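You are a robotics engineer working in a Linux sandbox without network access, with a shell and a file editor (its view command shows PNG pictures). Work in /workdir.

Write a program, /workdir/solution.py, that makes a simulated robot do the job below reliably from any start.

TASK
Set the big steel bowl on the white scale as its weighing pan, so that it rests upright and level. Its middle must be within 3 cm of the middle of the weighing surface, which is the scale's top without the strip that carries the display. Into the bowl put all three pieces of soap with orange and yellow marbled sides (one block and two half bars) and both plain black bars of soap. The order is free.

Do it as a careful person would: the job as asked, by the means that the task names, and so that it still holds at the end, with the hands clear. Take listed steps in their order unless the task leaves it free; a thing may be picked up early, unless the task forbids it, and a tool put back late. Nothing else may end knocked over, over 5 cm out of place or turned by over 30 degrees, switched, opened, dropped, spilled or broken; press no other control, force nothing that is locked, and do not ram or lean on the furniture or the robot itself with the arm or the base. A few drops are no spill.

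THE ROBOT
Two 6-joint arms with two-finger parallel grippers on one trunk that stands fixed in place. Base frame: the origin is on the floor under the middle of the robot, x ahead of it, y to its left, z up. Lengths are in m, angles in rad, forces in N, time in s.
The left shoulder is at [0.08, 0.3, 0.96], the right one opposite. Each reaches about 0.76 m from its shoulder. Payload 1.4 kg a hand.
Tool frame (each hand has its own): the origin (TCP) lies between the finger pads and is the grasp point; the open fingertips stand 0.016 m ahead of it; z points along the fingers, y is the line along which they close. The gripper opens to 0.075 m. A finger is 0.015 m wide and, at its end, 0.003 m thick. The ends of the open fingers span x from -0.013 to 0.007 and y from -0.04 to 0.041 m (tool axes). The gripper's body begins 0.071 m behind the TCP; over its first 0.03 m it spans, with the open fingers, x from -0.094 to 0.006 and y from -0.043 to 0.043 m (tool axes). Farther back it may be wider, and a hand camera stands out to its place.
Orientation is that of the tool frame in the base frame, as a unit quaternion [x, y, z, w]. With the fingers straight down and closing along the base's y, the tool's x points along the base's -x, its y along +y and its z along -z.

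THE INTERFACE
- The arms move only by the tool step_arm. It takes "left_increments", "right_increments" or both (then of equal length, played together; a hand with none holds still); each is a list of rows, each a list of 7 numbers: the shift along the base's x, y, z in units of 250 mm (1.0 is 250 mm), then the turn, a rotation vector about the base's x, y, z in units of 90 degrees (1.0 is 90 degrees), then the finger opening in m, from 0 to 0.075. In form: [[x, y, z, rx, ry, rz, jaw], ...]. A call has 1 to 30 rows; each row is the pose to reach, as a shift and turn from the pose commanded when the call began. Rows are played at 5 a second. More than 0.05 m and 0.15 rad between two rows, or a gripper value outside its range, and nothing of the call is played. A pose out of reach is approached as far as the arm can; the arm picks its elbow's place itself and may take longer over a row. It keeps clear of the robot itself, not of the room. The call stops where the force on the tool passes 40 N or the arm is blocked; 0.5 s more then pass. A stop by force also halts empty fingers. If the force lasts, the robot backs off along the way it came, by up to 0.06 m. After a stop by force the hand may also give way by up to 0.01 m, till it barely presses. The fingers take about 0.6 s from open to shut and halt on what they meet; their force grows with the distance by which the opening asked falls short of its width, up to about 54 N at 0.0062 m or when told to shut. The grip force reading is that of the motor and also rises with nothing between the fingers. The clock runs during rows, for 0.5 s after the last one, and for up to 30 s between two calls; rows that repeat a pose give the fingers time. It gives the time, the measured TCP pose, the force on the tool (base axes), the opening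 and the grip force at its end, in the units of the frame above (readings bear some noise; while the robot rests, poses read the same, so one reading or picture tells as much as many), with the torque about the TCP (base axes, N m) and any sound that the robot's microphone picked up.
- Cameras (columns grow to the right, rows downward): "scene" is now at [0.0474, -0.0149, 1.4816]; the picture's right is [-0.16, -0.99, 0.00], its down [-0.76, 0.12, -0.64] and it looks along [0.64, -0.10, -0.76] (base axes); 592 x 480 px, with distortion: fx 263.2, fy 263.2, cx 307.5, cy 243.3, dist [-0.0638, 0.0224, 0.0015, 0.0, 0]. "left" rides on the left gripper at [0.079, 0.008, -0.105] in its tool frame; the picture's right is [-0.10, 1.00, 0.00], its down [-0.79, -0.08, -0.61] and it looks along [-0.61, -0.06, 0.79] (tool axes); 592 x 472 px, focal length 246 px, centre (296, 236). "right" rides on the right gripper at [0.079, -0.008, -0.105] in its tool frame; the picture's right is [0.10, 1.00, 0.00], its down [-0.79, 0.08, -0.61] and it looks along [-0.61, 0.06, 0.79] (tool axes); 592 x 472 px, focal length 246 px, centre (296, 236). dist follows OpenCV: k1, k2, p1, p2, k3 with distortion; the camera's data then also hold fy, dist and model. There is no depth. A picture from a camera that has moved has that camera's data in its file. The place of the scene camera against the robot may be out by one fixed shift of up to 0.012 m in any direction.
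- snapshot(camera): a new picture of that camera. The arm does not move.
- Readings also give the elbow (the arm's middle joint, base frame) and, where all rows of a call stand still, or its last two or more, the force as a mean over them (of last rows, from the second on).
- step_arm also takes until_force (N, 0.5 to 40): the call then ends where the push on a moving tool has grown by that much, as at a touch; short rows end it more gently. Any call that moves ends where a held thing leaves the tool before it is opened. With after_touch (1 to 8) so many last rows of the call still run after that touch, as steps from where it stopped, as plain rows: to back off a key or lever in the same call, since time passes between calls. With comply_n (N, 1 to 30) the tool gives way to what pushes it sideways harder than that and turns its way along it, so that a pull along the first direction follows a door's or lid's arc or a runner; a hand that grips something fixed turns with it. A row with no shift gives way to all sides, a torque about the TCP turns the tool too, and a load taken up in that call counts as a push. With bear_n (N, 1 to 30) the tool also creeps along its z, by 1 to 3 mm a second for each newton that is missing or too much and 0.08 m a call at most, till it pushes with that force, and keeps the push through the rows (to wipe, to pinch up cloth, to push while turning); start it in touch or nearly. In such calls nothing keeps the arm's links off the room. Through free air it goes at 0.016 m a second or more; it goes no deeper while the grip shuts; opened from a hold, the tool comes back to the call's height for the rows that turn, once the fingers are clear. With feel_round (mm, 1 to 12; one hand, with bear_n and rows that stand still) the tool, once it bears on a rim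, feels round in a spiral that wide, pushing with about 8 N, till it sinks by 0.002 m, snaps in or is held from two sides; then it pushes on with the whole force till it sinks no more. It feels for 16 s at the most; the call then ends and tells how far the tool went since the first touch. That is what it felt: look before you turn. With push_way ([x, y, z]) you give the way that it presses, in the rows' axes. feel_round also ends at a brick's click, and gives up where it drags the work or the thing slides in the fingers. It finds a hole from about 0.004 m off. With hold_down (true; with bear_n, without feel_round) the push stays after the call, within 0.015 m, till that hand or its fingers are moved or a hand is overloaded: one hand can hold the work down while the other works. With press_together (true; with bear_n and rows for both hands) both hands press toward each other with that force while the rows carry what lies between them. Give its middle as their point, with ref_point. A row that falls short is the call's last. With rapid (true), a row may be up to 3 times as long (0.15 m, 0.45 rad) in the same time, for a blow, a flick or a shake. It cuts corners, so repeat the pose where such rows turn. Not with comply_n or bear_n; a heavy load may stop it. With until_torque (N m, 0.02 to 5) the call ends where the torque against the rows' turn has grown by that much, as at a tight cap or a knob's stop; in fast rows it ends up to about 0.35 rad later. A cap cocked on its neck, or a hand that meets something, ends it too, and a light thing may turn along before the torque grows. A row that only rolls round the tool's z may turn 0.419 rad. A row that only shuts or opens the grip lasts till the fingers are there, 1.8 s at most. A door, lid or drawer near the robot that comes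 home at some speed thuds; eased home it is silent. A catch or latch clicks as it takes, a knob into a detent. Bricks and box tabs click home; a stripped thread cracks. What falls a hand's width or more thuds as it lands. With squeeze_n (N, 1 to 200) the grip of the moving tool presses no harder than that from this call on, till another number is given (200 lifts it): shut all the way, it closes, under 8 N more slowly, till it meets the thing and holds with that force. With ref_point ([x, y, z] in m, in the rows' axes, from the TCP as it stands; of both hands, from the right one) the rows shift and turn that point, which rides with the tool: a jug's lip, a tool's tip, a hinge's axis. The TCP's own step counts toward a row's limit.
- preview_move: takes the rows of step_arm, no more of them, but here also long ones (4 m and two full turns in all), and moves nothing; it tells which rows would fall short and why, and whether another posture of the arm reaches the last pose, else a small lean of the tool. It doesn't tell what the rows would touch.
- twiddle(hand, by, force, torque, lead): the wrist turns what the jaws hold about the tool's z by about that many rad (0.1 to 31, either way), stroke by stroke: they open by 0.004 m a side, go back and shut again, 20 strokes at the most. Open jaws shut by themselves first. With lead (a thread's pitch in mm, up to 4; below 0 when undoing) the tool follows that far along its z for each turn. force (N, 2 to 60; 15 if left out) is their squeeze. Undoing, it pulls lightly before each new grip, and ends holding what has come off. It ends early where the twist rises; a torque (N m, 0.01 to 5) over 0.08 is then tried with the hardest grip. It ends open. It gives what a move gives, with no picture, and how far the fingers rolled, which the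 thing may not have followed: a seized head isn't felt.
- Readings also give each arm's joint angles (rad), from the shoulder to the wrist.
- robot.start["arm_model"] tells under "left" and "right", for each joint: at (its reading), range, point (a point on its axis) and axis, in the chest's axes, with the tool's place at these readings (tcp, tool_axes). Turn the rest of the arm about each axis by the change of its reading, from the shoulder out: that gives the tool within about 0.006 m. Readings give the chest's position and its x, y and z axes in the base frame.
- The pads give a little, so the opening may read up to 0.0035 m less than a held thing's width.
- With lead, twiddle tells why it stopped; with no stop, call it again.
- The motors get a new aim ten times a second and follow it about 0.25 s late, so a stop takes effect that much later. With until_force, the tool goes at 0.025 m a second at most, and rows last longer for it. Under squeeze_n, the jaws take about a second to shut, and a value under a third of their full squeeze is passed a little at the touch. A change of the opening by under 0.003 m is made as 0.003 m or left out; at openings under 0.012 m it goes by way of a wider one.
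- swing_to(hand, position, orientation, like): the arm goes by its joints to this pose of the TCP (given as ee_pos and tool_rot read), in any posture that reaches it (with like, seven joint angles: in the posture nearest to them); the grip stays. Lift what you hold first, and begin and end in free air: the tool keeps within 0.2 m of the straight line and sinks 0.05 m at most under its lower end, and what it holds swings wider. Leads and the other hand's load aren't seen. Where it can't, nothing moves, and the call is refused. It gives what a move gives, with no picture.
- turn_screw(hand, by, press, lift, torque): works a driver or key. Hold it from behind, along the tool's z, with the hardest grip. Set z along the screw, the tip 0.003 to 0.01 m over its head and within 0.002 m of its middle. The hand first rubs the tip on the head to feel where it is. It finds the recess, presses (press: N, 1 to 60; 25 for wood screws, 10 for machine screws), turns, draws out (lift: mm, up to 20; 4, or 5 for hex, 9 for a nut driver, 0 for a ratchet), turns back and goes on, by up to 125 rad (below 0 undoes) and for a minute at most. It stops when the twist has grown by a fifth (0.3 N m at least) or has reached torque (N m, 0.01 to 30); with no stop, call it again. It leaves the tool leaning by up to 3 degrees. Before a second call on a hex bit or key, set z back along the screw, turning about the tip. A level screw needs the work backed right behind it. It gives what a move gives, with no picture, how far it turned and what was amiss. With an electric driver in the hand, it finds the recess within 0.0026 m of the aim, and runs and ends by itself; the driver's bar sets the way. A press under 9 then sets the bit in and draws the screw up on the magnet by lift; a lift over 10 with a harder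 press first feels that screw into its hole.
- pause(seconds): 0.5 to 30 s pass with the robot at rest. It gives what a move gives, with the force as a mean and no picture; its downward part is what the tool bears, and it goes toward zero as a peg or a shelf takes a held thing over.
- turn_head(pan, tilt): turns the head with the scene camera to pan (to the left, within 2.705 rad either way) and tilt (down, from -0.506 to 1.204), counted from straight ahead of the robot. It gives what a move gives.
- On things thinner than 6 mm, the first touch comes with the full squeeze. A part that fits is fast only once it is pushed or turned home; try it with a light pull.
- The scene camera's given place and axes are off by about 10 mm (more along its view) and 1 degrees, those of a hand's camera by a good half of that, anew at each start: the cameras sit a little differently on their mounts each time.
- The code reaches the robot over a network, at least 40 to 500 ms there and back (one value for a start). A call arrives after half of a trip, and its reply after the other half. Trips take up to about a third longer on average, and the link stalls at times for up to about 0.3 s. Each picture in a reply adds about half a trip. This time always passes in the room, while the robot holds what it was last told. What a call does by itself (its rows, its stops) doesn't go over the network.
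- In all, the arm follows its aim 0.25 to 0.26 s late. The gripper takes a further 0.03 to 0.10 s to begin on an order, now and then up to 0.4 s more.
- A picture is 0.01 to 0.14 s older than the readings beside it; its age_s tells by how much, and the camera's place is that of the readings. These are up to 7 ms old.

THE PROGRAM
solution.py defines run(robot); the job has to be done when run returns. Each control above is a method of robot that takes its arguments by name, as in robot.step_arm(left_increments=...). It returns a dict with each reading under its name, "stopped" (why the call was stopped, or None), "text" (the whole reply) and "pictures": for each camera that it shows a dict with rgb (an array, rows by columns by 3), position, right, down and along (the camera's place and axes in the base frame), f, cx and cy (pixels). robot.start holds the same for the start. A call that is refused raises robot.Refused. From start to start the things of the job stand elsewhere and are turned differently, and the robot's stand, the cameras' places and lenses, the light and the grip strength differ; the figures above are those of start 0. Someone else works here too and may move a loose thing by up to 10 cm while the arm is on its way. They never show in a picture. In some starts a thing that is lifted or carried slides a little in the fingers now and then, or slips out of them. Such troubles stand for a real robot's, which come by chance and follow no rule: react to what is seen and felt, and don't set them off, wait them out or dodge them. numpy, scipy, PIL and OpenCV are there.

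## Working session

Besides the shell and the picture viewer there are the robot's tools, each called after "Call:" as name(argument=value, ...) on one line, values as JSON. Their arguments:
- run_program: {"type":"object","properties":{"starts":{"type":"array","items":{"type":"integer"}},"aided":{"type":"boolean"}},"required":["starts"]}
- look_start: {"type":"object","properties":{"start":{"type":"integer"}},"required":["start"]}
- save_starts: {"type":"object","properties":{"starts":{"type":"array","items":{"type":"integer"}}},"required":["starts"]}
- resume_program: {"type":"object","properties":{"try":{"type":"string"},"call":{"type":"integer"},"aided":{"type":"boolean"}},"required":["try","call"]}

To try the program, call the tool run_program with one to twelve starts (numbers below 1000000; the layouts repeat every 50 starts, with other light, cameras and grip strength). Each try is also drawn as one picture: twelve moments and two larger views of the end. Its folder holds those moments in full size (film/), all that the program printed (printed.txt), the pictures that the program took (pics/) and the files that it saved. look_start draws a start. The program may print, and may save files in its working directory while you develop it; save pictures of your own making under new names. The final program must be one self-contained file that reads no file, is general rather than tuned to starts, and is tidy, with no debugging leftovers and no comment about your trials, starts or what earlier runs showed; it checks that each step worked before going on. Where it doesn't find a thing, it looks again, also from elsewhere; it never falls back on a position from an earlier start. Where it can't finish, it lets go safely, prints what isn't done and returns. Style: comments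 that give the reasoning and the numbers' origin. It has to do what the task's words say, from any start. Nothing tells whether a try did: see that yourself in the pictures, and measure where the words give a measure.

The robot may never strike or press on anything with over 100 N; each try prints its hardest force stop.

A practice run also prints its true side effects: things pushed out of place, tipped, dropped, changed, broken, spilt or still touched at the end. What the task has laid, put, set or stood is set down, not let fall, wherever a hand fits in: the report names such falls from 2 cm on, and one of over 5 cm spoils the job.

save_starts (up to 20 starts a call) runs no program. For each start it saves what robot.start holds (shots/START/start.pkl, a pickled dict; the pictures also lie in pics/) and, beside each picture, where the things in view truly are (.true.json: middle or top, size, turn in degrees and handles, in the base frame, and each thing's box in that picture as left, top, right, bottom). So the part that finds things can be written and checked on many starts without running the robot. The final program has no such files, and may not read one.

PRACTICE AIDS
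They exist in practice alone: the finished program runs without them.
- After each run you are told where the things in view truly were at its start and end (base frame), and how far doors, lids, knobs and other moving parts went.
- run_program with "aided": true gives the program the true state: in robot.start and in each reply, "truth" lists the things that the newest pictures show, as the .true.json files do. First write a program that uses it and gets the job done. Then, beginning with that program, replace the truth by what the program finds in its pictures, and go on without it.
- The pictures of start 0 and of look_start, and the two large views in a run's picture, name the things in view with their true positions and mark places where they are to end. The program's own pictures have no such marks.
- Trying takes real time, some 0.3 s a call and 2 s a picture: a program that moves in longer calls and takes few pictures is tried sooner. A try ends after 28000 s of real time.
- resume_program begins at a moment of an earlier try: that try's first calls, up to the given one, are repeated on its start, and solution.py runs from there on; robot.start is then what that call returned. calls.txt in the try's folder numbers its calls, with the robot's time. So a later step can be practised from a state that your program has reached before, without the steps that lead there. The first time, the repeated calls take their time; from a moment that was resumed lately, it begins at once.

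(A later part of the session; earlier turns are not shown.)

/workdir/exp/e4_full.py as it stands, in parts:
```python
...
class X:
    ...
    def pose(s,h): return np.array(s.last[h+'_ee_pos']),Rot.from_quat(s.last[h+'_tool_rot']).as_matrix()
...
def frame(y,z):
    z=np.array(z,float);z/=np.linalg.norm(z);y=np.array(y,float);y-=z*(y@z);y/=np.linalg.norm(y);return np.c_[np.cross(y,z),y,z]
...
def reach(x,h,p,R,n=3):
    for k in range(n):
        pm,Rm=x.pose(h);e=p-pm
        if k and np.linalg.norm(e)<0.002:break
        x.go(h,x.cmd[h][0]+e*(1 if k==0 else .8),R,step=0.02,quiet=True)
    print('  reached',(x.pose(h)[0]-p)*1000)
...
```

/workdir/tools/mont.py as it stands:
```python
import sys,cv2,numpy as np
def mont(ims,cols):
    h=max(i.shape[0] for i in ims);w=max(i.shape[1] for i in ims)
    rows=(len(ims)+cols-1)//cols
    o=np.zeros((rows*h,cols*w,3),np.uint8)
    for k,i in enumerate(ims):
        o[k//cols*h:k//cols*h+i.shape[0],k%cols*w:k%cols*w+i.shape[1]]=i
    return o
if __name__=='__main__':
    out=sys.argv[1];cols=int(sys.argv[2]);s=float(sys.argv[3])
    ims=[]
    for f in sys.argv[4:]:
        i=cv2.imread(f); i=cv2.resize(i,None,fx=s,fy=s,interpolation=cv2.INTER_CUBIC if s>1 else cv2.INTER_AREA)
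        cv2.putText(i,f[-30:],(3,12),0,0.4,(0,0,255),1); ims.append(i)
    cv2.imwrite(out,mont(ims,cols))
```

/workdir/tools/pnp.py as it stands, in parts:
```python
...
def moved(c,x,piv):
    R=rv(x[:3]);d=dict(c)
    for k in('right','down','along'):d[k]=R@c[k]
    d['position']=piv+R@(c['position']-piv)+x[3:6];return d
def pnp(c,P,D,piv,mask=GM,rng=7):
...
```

View /workdir/view/a.png

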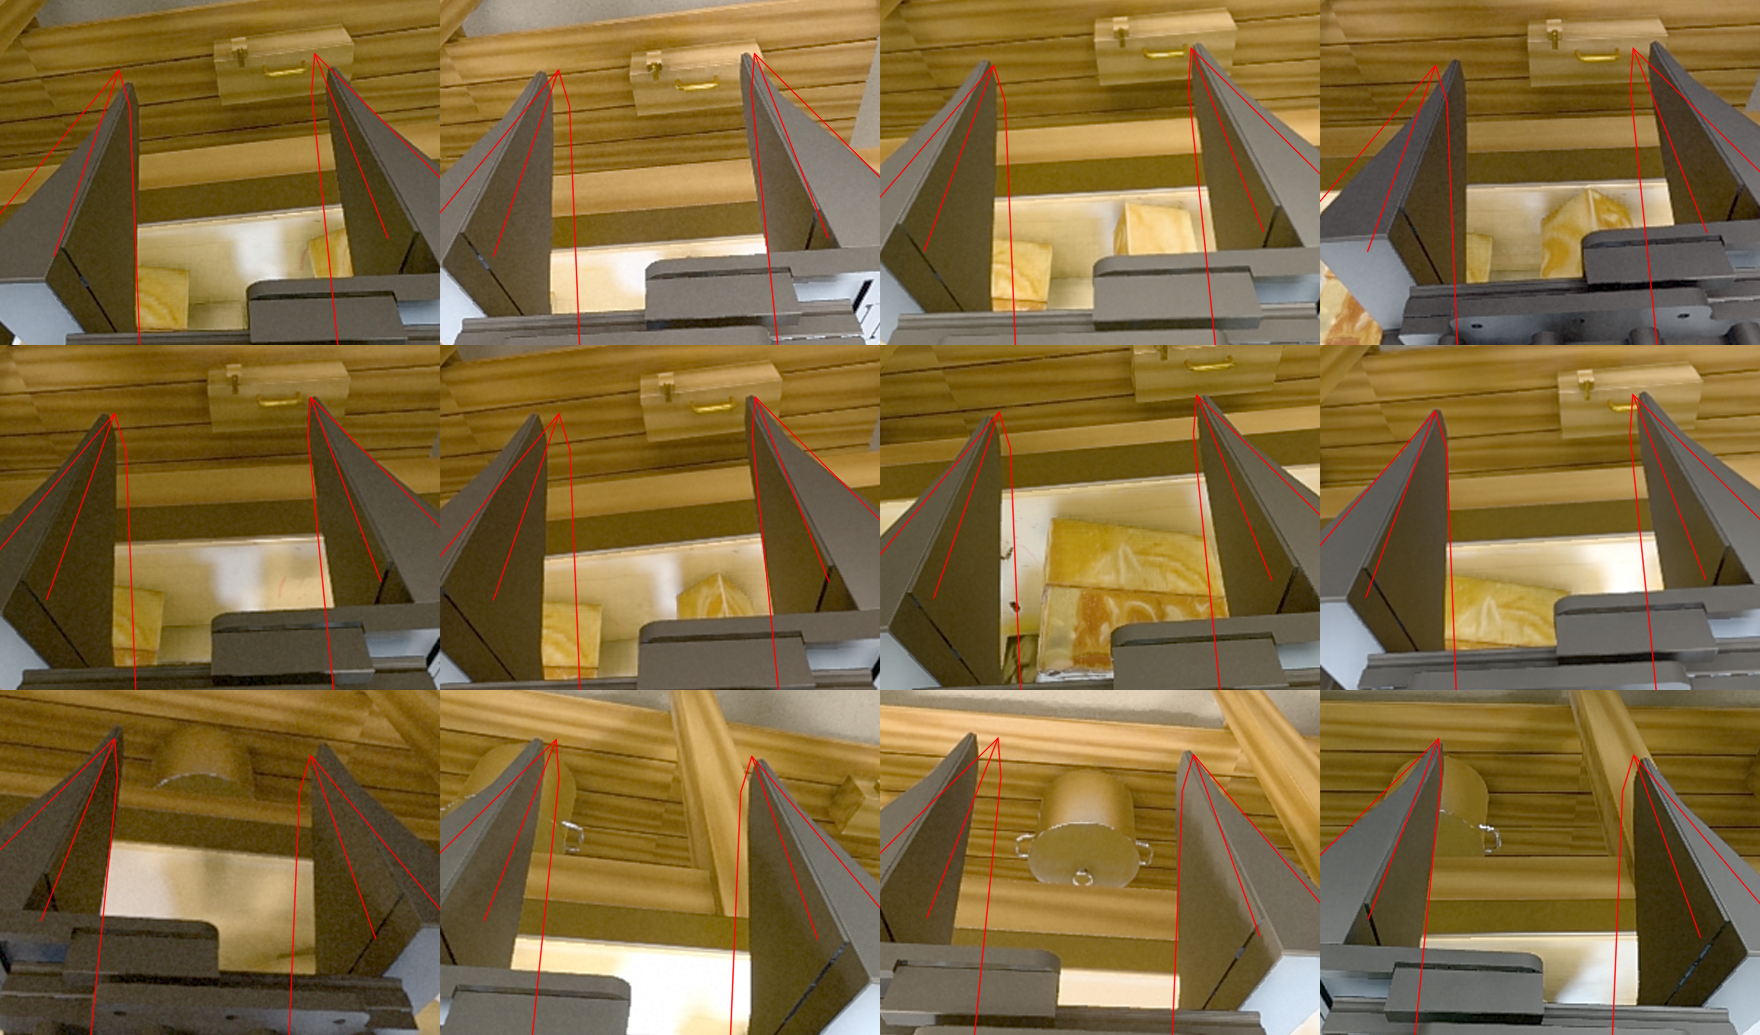

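```bash
mkdir -p /workdir/src; cd /workdir/src; cat > p1.py <<'E'
"""Set the steel bowl on the scale and lay the marbled and the black soap into it.

The head camera finds the things by matching their outlines and colours. The right hand
carries the bowl by its rim; the soap is then moved piece by piece. The arms are soft and read
some degrees off, so each hand looks with its own camera before it grips or enters the bowl,
and it feels a set-down from how the arm falls behind its command. The bench is looked over
again after every step, so whatever was moved or has slipped is taken from where it then lies.

Lengths are in m and angles in rad, in the base frame. A pose is a pair (position, axes).
Most functions take whole stacks of candidates along their leading dimensions.
"""
import itertools

import cv2
import numpy as np
from scipy.spatial.transform import Rotation

# Sizes of the furniture and the things, measured on them.
BENCH = 0.86                                   # height of the bench top
STOCK_FROM, STOCK_HEIGHT = 0.105, 0.085        # other soap fills the bench behind a front strip
SCALE = np.array([0.22, 0.17, 0.018])
DISPLAY_STRIP = 0.036                          # along one short side of the scale's top
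RIM_HEIGHT, RIM_OUTER, RIM_INNER = 0.124, 0.129, 0.119
BOWL_R = np.array([0, 0.05, 0.07, 0.084, 0.101, 0.111, 0.117, 0.12, 0.129])    # wall profile
BOWL_Z = np.array([0, 0.0001, 0.012, 0.025, 0.05, 0.075, 0.1, 0.122, 0.124])
SOAP = {'marbled block': (0.089, 0.045, 0.034),                                # longest side first
        'marbled half bar': (0.090, 0.0375, 0.024),
        'black bar': (0.087, 0.057, 0.027)}
WANTED = {'marbled block': 1, 'marbled half bar': 2, 'black bar': 2}

OPEN = 0.075
UP = np.array([0.0, 0.0, 1.0])
FINGERS_DOWN = np.diag([-1.0, 1.0, -1.0])
CORNERS = np.array(list(itertools.product((-0.5, 0.5), repeat=3)))
RANDOM = np.random.default_rng(0)


class Setback(Exception):
    """A step did not go as it should; the bench has to be looked at afresh."""


# ------------------------------------------------------------------------------- geometry

def rotation(vector):
    return Rotation.from_rotvec(vector).as_matrix()


def turn_between(first, second):
    """The rotation vector that takes the first axes to the second."""
    return Rotation.from_matrix(second @ np.swapaxes(first, -1, -2)).as_rotvec()


def about(axis, angle):
    """Rotation about the x, y or z axis (0, 1 or 2)."""
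    i, j = (axis + 1) % 3, (axis + 2) % 3
    matrix = np.zeros(np.shape(angle) + (3, 3))
    matrix[..., axis, axis] = 1
    matrix[..., i, i] = matrix[..., j, j] = np.cos(angle)
    matrix[..., j, i] = np.sin(angle)
    matrix[..., i, j] = -np.sin(angle)
    return matrix


def hand_axes(heading, tilt, bank=0.0):
    """Fingers down, then tilted towards the heading; bank tips the line they close along."""
    return about(2, heading) @ about(0, bank) @ about(1, -tilt) @ FINGERS_DOWN


def vector(x, y, z):
    return np.stack(np.broadcast_arrays(x, y, z), -1).astype(float)


def length(vectors):
    return np.sqrt(np.einsum('...i,...i', vectors, vectors))


def placed(points, position, axes):
    """Points of a body, in the frame in which the body has this pose."""
    return points @ np.swapaxes(axes, -1, -2) + position[..., None, :]


def short_of(wanted, value):
    return np.maximum(0, wanted - value)


def minimise(cost, mean, spread, rounds=14, batch=200):
    """Cross-entropy search: the costs here are cheap in batches but have kinks and side minima."""
    mean = np.array(mean, float)
    best, covariance = mean, np.diag(np.square(spread))
    for _ in range(rounds):
        trials = RANDOM.multivariate_normal(mean, covariance, batch, check_valid='ignore')
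        trials[0], trials[1] = best, mean
        costs = cost(trials)
        elite = trials[np.argsort(costs)[:batch // 10]]
        covariance = 0.25 * covariance + 0.75 * (elite - mean).T @ (elite - mean) / len(elite)
        best, mean = elite[0], elite.mean(0)
    return best, costs.min()


class Box:
    """A cuboid that rests on a level face. Its size is given along its own axes."""

    def __init__(self, kind, centre, yaw, size):
        self.kind, self.yaw = kind, yaw
        self.centre, self.size = np.array(centre, float), np.array(size, float)

    @property
    def axes(self):
        return about(2, self.yaw)

    @property
    def bottom(self):
        return self.centre[2] - self.size[2] / 2

    @property
    def top(self):
        return self.centre[2] + self.size[2] / 2

    def corners(self):
        return placed(CORNERS * self.size, self.centre, self.axes)

    def skin(self):
        """Points on its faces, at most about 15 mm apart."""
        steps = [np.linspace(-0.5, 0.5, int(np.ceil(side / 0.015)) + 1) for side in self.size]
        grid = np.array(list(itertools.product(*steps)))
        return placed(grid[abs(grid).max(1) > 0.49] * self.size, self.centre, self.axes)

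    def gap(self, points):
        """Distance of points from it, below zero inside."""
        over = abs((points - self.centre) @ self.axes) - self.size / 2
        deepest = np.maximum(np.maximum(over[..., 0], over[..., 1]), over[..., 2])
        return length(np.maximum(over, 0)) + np.minimum(deepest, 0)


def wall_table():
    """Distance from the bowl's wall, by radius and height, in steps of 2 mm."""
    along = np.linspace(0, len(BOWL_R) - 1, 250)
    wall_r, wall_z = (np.interp(along, range(len(part)), part) for part in (BOWL_R, BOWL_Z))
    r, z = np.mgrid[0:0.2:0.002, -0.03:0.2:0.002]
    return np.hypot(r[..., None] - wall_r, z[..., None] - wall_z).min(-1) - 0.003


class Bowl:
    WALL = wall_table()

    def __init__(self, foot, lean=0.0):
        self.foot, self.lean = np.array(foot, float), lean

    def gap(self, points):
        local = points - self.foot
        i = np.hypot(local[..., 0], local[..., 1]) / 0.002 + 0.5
        j = (local[..., 2] + 0.03) / 0.002 + 0.5
        rows, columns = self.WALL.shape
        return self.WALL[np.minimum(i, rows - 1).astype(int), np.clip(j, 0, columns - 1).astype(int)]

    def above_floor(self, points):
        """Height of points over the bowl's inside, which lies 3 to 4 mm within the profile."""
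        local = points - self.foot
        r = np.hypot(local[..., 0], local[..., 1]) + 0.004
        return local[..., 2] - 0.003 - np.interp(r, BOWL_R, BOWL_Z)

    def skin(self):
        angle = np.linspace(0, 2 * np.pi, 36, endpoint=False)[:, None]
        return vector(BOWL_R * np.cos(angle), BOWL_R * np.sin(angle), BOWL_Z).reshape(-1, 3) + self.foot


E
cat > p2.py <<'E'
# --------------------------------------------------------------------------------- vision

def ramp(value, low, high):
    return np.clip((value - low) / (high - low), 0, 1)


class View:
    """A picture with its camera, its edges by direction, and what its colours could be."""
    WAYS = 12                                                 # edge directions, 15 degrees apart

    def __init__(self, picture, position=None, axes=None):
        given = np.array([picture[name] for name in ('right', 'down', 'along')]).T
        self.position = np.array(picture['position']) if position is None else position
        self.axes = given if axes is None else axes
        self.focal = np.array([picture['f'], picture.get('fy', picture['f'])])
        self.middle = np.array([picture['cx'], picture['cy']])
        rgb = np.ascontiguousarray(picture['rgb'], np.float32) / 255
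        if 'dist' in picture:
            lens = np.vstack([np.c_[np.diag(self.focal), self.middle], UP])
            rgb = cv2.undistort(rgb, lens, np.array(picture['dist'], float))
        self.rgb = rgb
        self.seen = np.pad(np.ones(np.subtract(rgb.shape[:2], 6), np.float32), 3)
        self.edges = {0: self.find_edges()}
        self.colours = {}

    def find_edges(self):
        # The square root lifts the faint edges of the black bars.
        smooth = cv2.GaussianBlur(np.sqrt(self.rgb + 0.004), (0, 0), 0.7)
        gx, gy = (cv2.Sobel(smooth, cv2.CV_32F, *order) / 8 for order in ((1, 0), (0, 1)))
        xx, xy, yy = (cv2.GaussianBlur(product.sum(2), (0, 0), 0.5) for product in (gx * gx, gx * gy, gy * gy))
        # Dividing by the strongest response nearby makes faint and strong edges count alike
        # and keeps their crests sharp; 0.012 is what the grain of a picture gives.
        norm = 0.55 * cv2.dilate(np.sqrt(xx + yy), np.ones((5, 5))) + 0.012 * 0.55
        ways = np.arange(self.WAYS) * 2 * np.pi / self.WAYS
        return np.array([np.sqrt(np.maximum(0, (xx - yy) * np.cos(way) + 2 * xy * np.sin(way) - 0.7 * (xx + yy)))
                         / norm for way in ways], np.float32)

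    def judge_colours(self, bench_points):
        """Rate each pixel as marbled, black or white, against the bare bench in this very light."""
        rgb = cv2.GaussianBlur(self.rgb, (0, 0), 0.7) + 0.03
        red, green, blue = np.log(rgb).transpose(2, 0, 1)
        pixels = self.pixels(bench_points[None])
        usable = self.at(self.seen, pixels) > 0.5
        if usable.sum() < 20:
            pixels, usable = self.middle * RANDOM.uniform(0, 2, (1, 500, 2)), np.ones((1, 500), bool)
        warmth = np.clip(np.median(self.at(red - blue, pixels)[usable]), 0.3, 0.8)
        light = np.percentile(self.at(green, pixels)[usable], 60)
        hue = (green - blue) / np.maximum(red - blue, 0.1)    # bench 0.7, marbling 0.6 to 0.8, clay 0.45
        self.colours = {
            'marbled': ramp(red - blue, warmth + 0.2, warmth + 0.55) * ramp(hue, 0.42, 0.56)
            * ramp(red - light, -0.95, -0.65),
            'black': ramp(red - blue, 0.4, 0.2) * ramp(red - light, -0.1, -0.4),
            'white': ramp(abs(red - blue), 0.22, 0.1) * ramp(green - light, -0.15, 0.05)}

    def pixels(self, points):
        local = (points - self.position) @ self.axes
        return local[..., :2] / np.maximum(local[..., 2:], 0.01) * self.focal + self.middle

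    @staticmethod
    def at(image, pixels):
        return cv2.remap(image.astype(np.float32, copy=False), pixels.astype(np.float32), None, cv2.INTER_LINEAR)

    def outline(self, points, margin):
        """A mask of the pixels that a convex body covers."""
        mask = np.zeros(self.seen.shape, np.uint8)
        cv2.fillConvexPoly(mask, cv2.convexHull(np.round(self.pixels(points)).astype(np.int32)), 1)
        return cv2.dilate(mask, np.ones((2 * margin + 1,) * 2, np.uint8)) > 0

    def hide(self, points, margin):
        self.seen[self.outline(points, margin)] = 0

    def along(self, first, second, blur):
        """Edge strength along short pieces of line, and whether each piece is in sight."""
        if blur not in self.edges:
            widen = np.ones((2 * blur - 1,) * 2, np.uint8)
            self.edges[blur] = np.array([cv2.GaussianBlur(cv2.dilate(way, widen), (0, 0), blur)
                                         for way in self.edges[0]])
        first, second = self.pixels(first), self.pixels(second)
        step, pixels = second - first, (first + second) / 2
        way = np.round(np.arctan2(step[..., 0], -step[..., 1]) * self.WAYS / np.pi) % self.WAYS
        seen = self.at(self.seen, pixels)
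        rows, columns = self.seen.shape
        pixels[..., 1] += way * rows
        return self.at(self.edges[blur].reshape(-1, columns), pixels) * seen, seen


def weighted(values, weights, doubt=0.0):
    """Weighted mean; doubt adds weight that counts as zero, so a sliver in sight proves little."""
    return (values * weights).sum(-1) / (weights.sum(-1) + doubt + 1e-12)


def unit_box():
    """Pieces of the edges and points of the faces of a unit cube, with the faces they belong to."""
    normals = np.vstack([np.eye(3), -np.eye(3)])
    edges, faces = [], []
    for a, b in itertools.combinations(range(6), 2):
        way = abs(np.cross(normals[a], normals[b]))
        if way.any():
            edges += [((normals[a] + normals[b]) / 2 + t * way, way, a, b) for t in np.linspace(-0.38, 0.38, 8)]
    for a, s, t in itertools.product(range(6), (-0.3, 0, 0.3), (-0.3, 0, 0.3)):
        faces.append((normals[a] / 2 + s * normals[(a + 1) % 3] + t * normals[(a + 2) % 3], a))
    return [normals] + [np.array(column) for rows in (edges, faces) for column in zip(*rows)]


NORMALS, EDGE_AT, EDGE_WAY, EDGE_FACE_A, EDGE_FACE_B, FACE_AT, FACE_OF = unit_box()


def match_box(view, colour, centre, axes, size, blur):
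    """How well a box at each pose fits: its edges, and its colour inside and just around it."""
    eye = np.einsum('ni,nij->nj', view.position - centre, axes)
    facing = (eye @ NORMALS.T - np.tile(size, 2) / 2) / length(eye)[:, None]
    a, b = facing[:, EDGE_FACE_A] > 0, facing[:, EDGE_FACE_B] > 0
    share = (EDGE_WAY @ size) * np.sqrt(1.01 - np.square(eye / length(eye)[:, None] @ EDGE_WAY.T))
    ends = [placed((EDGE_AT + end * EDGE_WAY) * size, centre, axes) for end in (-0.02, 0.02)]
    strength, seen = view.along(*ends, blur)
    edges = weighted(strength, share * (a | b) * seen, 0.1 * (share * (a | b)).sum(1))
    area = np.maximum(facing, 0)[:, FACE_OF] / size[FACE_OF % 3]
    if colour == 'marbled':
        area[:, FACE_OF == 2] *= 0.3                           # the top may be the pink crust
    pixels = view.pixels(placed(FACE_AT * size, centre, axes))
    inside = weighted(view.at(view.colours[colour], pixels), area * view.at(view.seen, pixels), 0.1 * area.sum(1))
    pixels = view.pixels(placed(EDGE_AT * (size + 0.012), centre, axes))
    around = weighted(view.at(view.colours[colour], pixels), share * (a ^ b) * view.at(view.seen, pixels))
    return edges, inside, around


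def box_score(*arguments):
    edges, inside, around = match_box(*arguments)
    return edges + 0.5 * (inside - around)


def rim_score(view, centre, axes, blur):
    """How well the two circles of the bowl's lip fit, for each pose of the rim's middle."""
    angle = np.linspace(0, 2 * np.pi, 90, endpoint=False)[:, None]
    radius = np.array([RIM_OUTER, RIM_INNER])
    ends = [placed(vector(radius * np.cos(angle + end), radius * np.sin(angle + end), 0).reshape(-1, 3),
                   centre, axes) for end in (-0.01, 0.01)]
    return weighted(*view.along(*ends, blur), doubt=15)


def in_batches(score, trials):
    return np.concatenate([score(trials[at:at + 2000]) for at in range(0, len(trials), 2000)])


def bench_grid(front, depth, step):
    """Places on the bench from its front edge back, over the width that the arms can reach."""
    x, y = np.mgrid[front:front + depth:step, -0.75:0.8:step]
    return vector(x, y, BENCH).reshape(-1, 3)


def find_front(view):
    """The x of the bench's front edge: the long line with the lit top behind it and shade before."""
    x, y = np.meshgrid(np.arange(0.25, 0.7, 0.002), np.arange(-0.45, 0.55, 0.01), indexing='ij')
    strength, seen = view.along(vector(x, y - 0.002, BENCH), vector(x, y + 0.002, BENCH), 1)
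    top, side = (view.at(view.rgb[..., 1], view.pixels(vector(x + step, y, BENCH))) for step in (0.008, -0.008))
    score = weighted(strength * (top - side), seen, doubt=20)
    return x[score.argmax(), 0] if score.max() > 0.04 else None


def refine_box(view, colour, box, spread=0.004):
    """Slide and turn a box on its support till it fits best; gives the box and its score."""
    def cost(trials):
        return -box_score(view, colour, vector(*trials.T[:2], box.centre[2]), about(2, trials[:, 2]), box.size, 0)
    best, lowest = minimise(cost, [*box.centre[:2], box.yaw], [spread, spread, 0.008 / box.size[:2].max()], 8, 100)
    return Box(box.kind, [*best[:2], box.centre[2]], best[2], box.size), -lowest


def search_box(view, colour, size, places, tries=3):
    """The best fits of a box that stands on one of these places, turned in any way."""
    centres = places + UP * size[2] / 2
    patch = cv2.blur(view.colours[colour] * view.seen, (3, 3))
    centres = centres[view.at(patch, view.pixels(centres[:, None]))[:, 0] > 0.45]
    if not len(centres):
        return []
    yaws = np.arange(0, np.pi, np.pi / 12)
    trials = np.c_[np.repeat(centres, len(yaws), 0), np.tile(yaws, len(centres))]
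    scores = in_batches(lambda some: box_score(view, colour, some[:, :3], about(2, some[:, 3]), size, 1), trials)
    found = []
    for _ in range(tries):
        best = trials[scores.argmax()]
        found.append(refine_box(view, colour, Box(colour, best[:3], best[3], size)))
        scores[length(trials[:, :3] - best[:3]) < 0.03] = -1
    return found


def find_scale(view, front):
    """The scale, with its x axis towards the display."""
    found = search_box(view, 'white', SCALE, bench_grid(front + 0.07, 0.25, 0.008))
    scale, score = max(found, key=lambda fit: fit[1], default=(None, 0))
    if score < 0.55:
        return None
    # The display and its key darken one end of the top more than the maker's name does the other.
    x, y = np.mgrid[0.07:0.1:0.002, -0.07:0.07:0.002]
    ends = [view.at(view.rgb[..., 0], view.pixels(placed(vector(way * x, y, SCALE[2] / 2), scale.centre, scale.axes)))
            for way in (1, -1)]
    marked = [np.mean(np.percentile(end, 80) - end) for end in ends]
    scale.yaw += np.pi * (marked[1] > marked[0])
    return scale


def find_bowl(view, front, level_at):
    """The bowl, wherever it stands; level_at gives the height of what is under a place."""
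    def rim(places):
        return vector(*places.T[:2], level_at(places) + RIM_HEIGHT)
    places = bench_grid(front, 0.36, 0.006)
    scores = in_batches(lambda some: rim_score(view, rim(some), np.eye(3), 1), places)
    best, lowest = minimise(lambda some: -rim_score(view, rim(some), np.eye(3), 0),
                            places[scores.argmax(), :2], [0.004, 0.004], 6, 100)
    return (Bowl(rim(best[None])[0] - UP * RIM_HEIGHT), -lowest)


def resting_ways(kind):
    """The sizes that a piece shows on each of its faces, and that a stack of two shows."""
    long, wide, thin = SOAP[kind]
    ways = [((long, wide, thin), 1), ((long, thin, wide), 1), ((wide, thin, long), 1)]
    if kind == 'black bar':
        ways.append(((long, wide, 2 * thin), 2))
    if kind == 'marbled half bar':
        ways.append(((long, thin, 2 * wide), 2))
    return [(np.array(size), count) for size, count in ways]


E
cat > /workdir/tools/lib.py <<'E'
import sys,pickle,json,glob,time
sys.path.insert(0,'/workdir/tools')
from mont import mont
src=''.join(open(f).read() for f in sorted(glob.glob('/workdir/src/p?.py')))
open('/tmp/cat.py','w').write(src);exec(compile(src,'/tmp/cat.py','exec'))
np.set_printoptions(precision=3,suppress=True,linewidth=200)
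def start(n): return pickle.load(open(f'/workdir/shots/{n}/start.pkl','rb'))
def truth(n):
    d=json.load(open(f'/workdir/shots/{n}/pics/000_scene.true.json'));return d if isinstance(d,list) else d['things']
def T(t,name): return [o for o in t if name in o['name']]
def bgr(v,s=1,g=1):
    return cv2.resize((255*np.clip(v.rgb[...,::-1],0,1)**g).astype(np.uint8),None,fx=s,fy=s,interpolation=cv2.INTER_CUBIC)
def seg(im,v,A,B,col,s=1):
    a,b=[((v.pixels(np.array(P))+.5)*s-.5)*16 for P in(A,B)]
    for p,q in zip(a,b):
        if abs(np.r_[p,q]).max()<1e6:cv2.line(im,tuple(map(int,p)),tuple(map(int,q)),col,1,cv2.LINE_AA,4)
E12=[(a,b) for a in range(8) for b in range(a+1,8) if bin(a^b).count('1')==1]
def drawbox(im,v,b,col,s=1):
    C=b.corners();seg(im,v,C[[a for a,_ in E12]],C[[a for _,a in E12]],col,s)
def drawrim(im,v,foot,col,s=1):
    a=np.linspace(0,2*np.pi,80)
    for r in(RIM_OUTER,RIM_INNER):
        P=vector(r*np.cos(a),r*np.sin(a),RIM_HEIGHT)+foot;seg(im,v,P[:-1:2],P[1::2],col,s)
E
cat > /tmp/t1.py <<'E'
exec(open('/workdir/tools/lib.py').read())
ims=[]
for n in range(40):
    t0=time.time();v=View(start(n)['pictures']['scene']);t=truth(n);pan=np.array(T(t,'pan')[0]['top']);b=np.array(T(t,'bowl')[0]['centre'])
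    f=find_front(v);v.judge_colours(bench_grid(f+.01,.09,.02));sc=find_scale(v,f);t1=time.time()
    bw,s=find_bowl(v,f,lambda p:BENCH+0*p[:,0]);t2=time.time()
    if sc is None: print(n,'no scale');continue
    m=sc.centre-sc.axes[:,0]*.018
    print(n,'front',round(f-m[0],3),'pan',(m-pan)[:2]*1000,round(np.degrees(sc.yaw),1),np.array(match_box(v,'white',sc.centre[None],sc.axes[None],SCALE,0)).T[0],'bowl-pan',((bw.foot-b)-(m-pan))[:2]*1000,round(s,2),f'{t1-t0:.1f} {t2-t1:.1f}')
    if n%4==2:
        u=v.pixels(pan+[0,.15,0]).astype(int);x0=max(0,u[0]-140);sl=np.s_[u[1]-60:u[1]+45,x0:x0+280]
        ims+=[cv2.resize(i[sl],None,fx=1.5,fy=1.5) for i in(bgr(v),(np.dstack([v.colours[k] for k in('black','white','marbled')])*255).astype(np.uint8))]
cv2.imwrite('/workdir/view/a.png',mont(ims,4))
E
python /tmp/t1.py
```

```text
0 front -0.11 pan [ -2.029 -13.786] -0.8 [0.541 0.854 0.482] bowl-pan [-1.909  5.445] 0.33 0.6 0.3
1 front -0.112 pan [-16.091  -8.143] 0.6 [0.516 0.862 0.358] bowl-pan [1.702 6.688] 0.32 0.5 0.3
2 front -0.111 pan [-6.82 19.49] 0.4 [0.533 0.854 0.076] bowl-pan [-7.942  8.379] 0.25 0.5 0.3
3 front -0.109 pan [-7.034  9.461] -0.7 [0.559 0.863 0.013] bowl-pan [-7.268  9.483] 0.38 0.4 0.3
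4 front -0.112 pan [-18.205  -2.662] -0.1 [0.633 0.8   0.034] bowl-pan [4.37  2.428] 0.32 0.4 0.3
5 front -0.127 pan [16.517 -6.466] 1.4 [0.536 0.894 0.259] bowl-pan [  9.635 930.168] 0.31 0.5 0.3
6 front -0.112 pan [-3.645  3.853] 0.3 [0.622 0.85  0.   ] bowl-pan [3.767 2.132] 0.35 0.3 0.3
7 front -0.123 pan [26.969 12.418] -0.8 [0.551 0.904 0.382] bowl-pan [ 29.521 928.942] 0.34 0.5 0.3
8 front -0.11 pan [14.096 20.973] 0.2 [0.52  0.864 0.009] bowl-pan [-0.551 15.037] 0.38 0.3 0.2
9 front -0.113 pan [-19.046   3.09 ] 0.1 [0.596 0.863 0.266] bowl-pan [0.265 3.941] 0.33 0.4 0.2
10 front -0.111 pan [ 4.752 -4.872] -1.1 [0.527 0.854 0.2  ] bowl-pan [-11.551   7.04 ] 0.42 0.4 0.3
11 front -0.11 pan [-13.743  -4.401] -1.4 [0.605 0.863 0.021] bowl-pan [ 63.069 948.062] 0.31 0.3 0.3
12 front -0.114 pan [9.831 5.4  ] 0.9 [0.513 0.858 0.13 ] bowl-pan [2.717 4.75 ] 0.36 0.4 0.3
13 front -0.11 pan [-26.38   3.28] -0.7 [0.558 0.819 0.001] bowl-pan [-6.893  7.379] 0.32 0.2 0.2
14 front -0.109 pan [-5.005 -0.747] -0.6 [0.547 0.864 0.006] bowl-pan [-5.501 13.384] 0.42 0.3 0.3
15 front -0.111 pan [  7.101 -15.931] -0.3 [0.636 0.856 0.033] bowl-pan [ 1.556 -1.425] 0.36 0.4 0.3
16 front -0.123 pan [ 13.219 -16.913] -0.1 [0.513 0.89  0.157] bowl-pan [ 3.14  -8.518] 0.37 0.4 0.2
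17 front -0.112 pan [-14.288   2.635] -0.2 [0.556 0.859 0.16 ] bowl-pan [4.479 1.81 ] 0.31 0.5 0.2
18 front -0.095 pan [-23.324 734.984] 287.3 [0.238 0.814 0.004] bowl-pan [ 63.106 275.208] 0.34 0.5 0.3
19 front -0.126 pan [  2.186 -11.415] -0.0 [0.535 0.9   0.103] bowl-pan [ 1.848 -0.203] 0.29 0.5 0.3
20 front -0.114 pan [-9.795 -6.874] 0.4 [0.593 0.856 0.094] bowl-pan [ 7.129 -1.959] 0.41 0.4 0.3
21 front -0.114 pan [ -0.201 -10.578] -0.6 [0.537 0.818 0.004] bowl-pan [-2.682  7.06 ] 0.29 0.3 0.3
22 front -0.111 pan [-13.057   3.186] -0.8 [0.58  0.862 0.13 ] bowl-pan [-3.314  8.757] 0.33 0.4 0.3
23 front -0.114 pan [-0.281 -3.782] 0.3 [0.566 0.859 0.046] bowl-pan [10.705 -0.437] 0.28 0.5 0.3
24 front -0.109 pan [ -8.613 -11.571] -1.5 [0.491 0.854 0.002] bowl-pan [-10.207   9.697] 0.33 0.3 0.3
25 front -0.11 pan [-15.575  24.942] 0.9 [0.484 0.866 0.255] bowl-pan [-5.294 21.82 ] 0.35 0.4 0.3
26 front -0.111 pan [-0.553  9.726] -0.9 [0.459 0.857 0.09 ] bowl-pan [-10.198   8.116] 0.31 0.5 0.3
27 front -0.114 pan [-2.361  1.216] 1.0 [0.58  0.806 0.003] bowl-pan [ 3.685 -4.867] 0.37 0.2 0.3
28 front -0.11 pan [-15.945   0.569] -0.8 [0.544 0.862 0.411] bowl-pan [-3.66   9.293] 0.37 0.4 0.3
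29 front -0.11 pan [-7.695  8.595] -0.9 [0.577 0.859 0.283] bowl-pan [-1.155  4.51 ] 0.32 0.4 0.3
30 front -0.109 pan [-1.429  6.106] -0.5 [0.426 0.857 0.354] bowl-pan [-6.67   8.371] 0.33 0.4 0.3
31 front -0.109 pan [0.541 7.642] -0.6 [0.589 0.866 0.42 ] bowl-pan [-3.985  7.402] 0.45 0.5 0.3
32 front -0.114 pan [  7.561 -16.747] -0.1 [0.564 0.857 0.283] bowl-pan [3.784 3.753] 0.33 0.5 0.3
33 front -0.112 pan [-15.614   7.116] 0.6 [0.592 0.862 0.093] bowl-pan [3.231 3.962] 0.31 0.3 0.3
34 front -0.114 pan [1.998 1.239] -0.6 [0.603 0.851 0.18 ] bowl-pan [-4.299  4.126] 0.39 0.4 0.3
35 front -0.11 pan [-24.344  -8.999] -1.5 [0.428 0.856 0.093] bowl-pan [-4.566 10.927] 0.35 0.4 0.3
36 front -0.112 pan [-1.643 -3.119] 0.2 [0.594 0.862 0.411] bowl-pan [ 6.215 -1.264] 0.39 0.5 0.3
37 front -0.112 pan [-17.502  11.615] 0.5 [0.562 0.859 0.071] bowl-pan [ 3.074 -1.275] 0.35 0.4 0.3
38 front -0.111 pan [ 3.434 18.403] -0.6 [0.566 0.859 0.002] bowl-pan [-4.328  4.904] 0.36 0.3 0.3
39 front -0.112 pan [ -6.007 -20.109] -0.9 [0.634 0.853 0.044] bowl-pan [ 7.468 -1.256] 0.32 0.4 0.3
```

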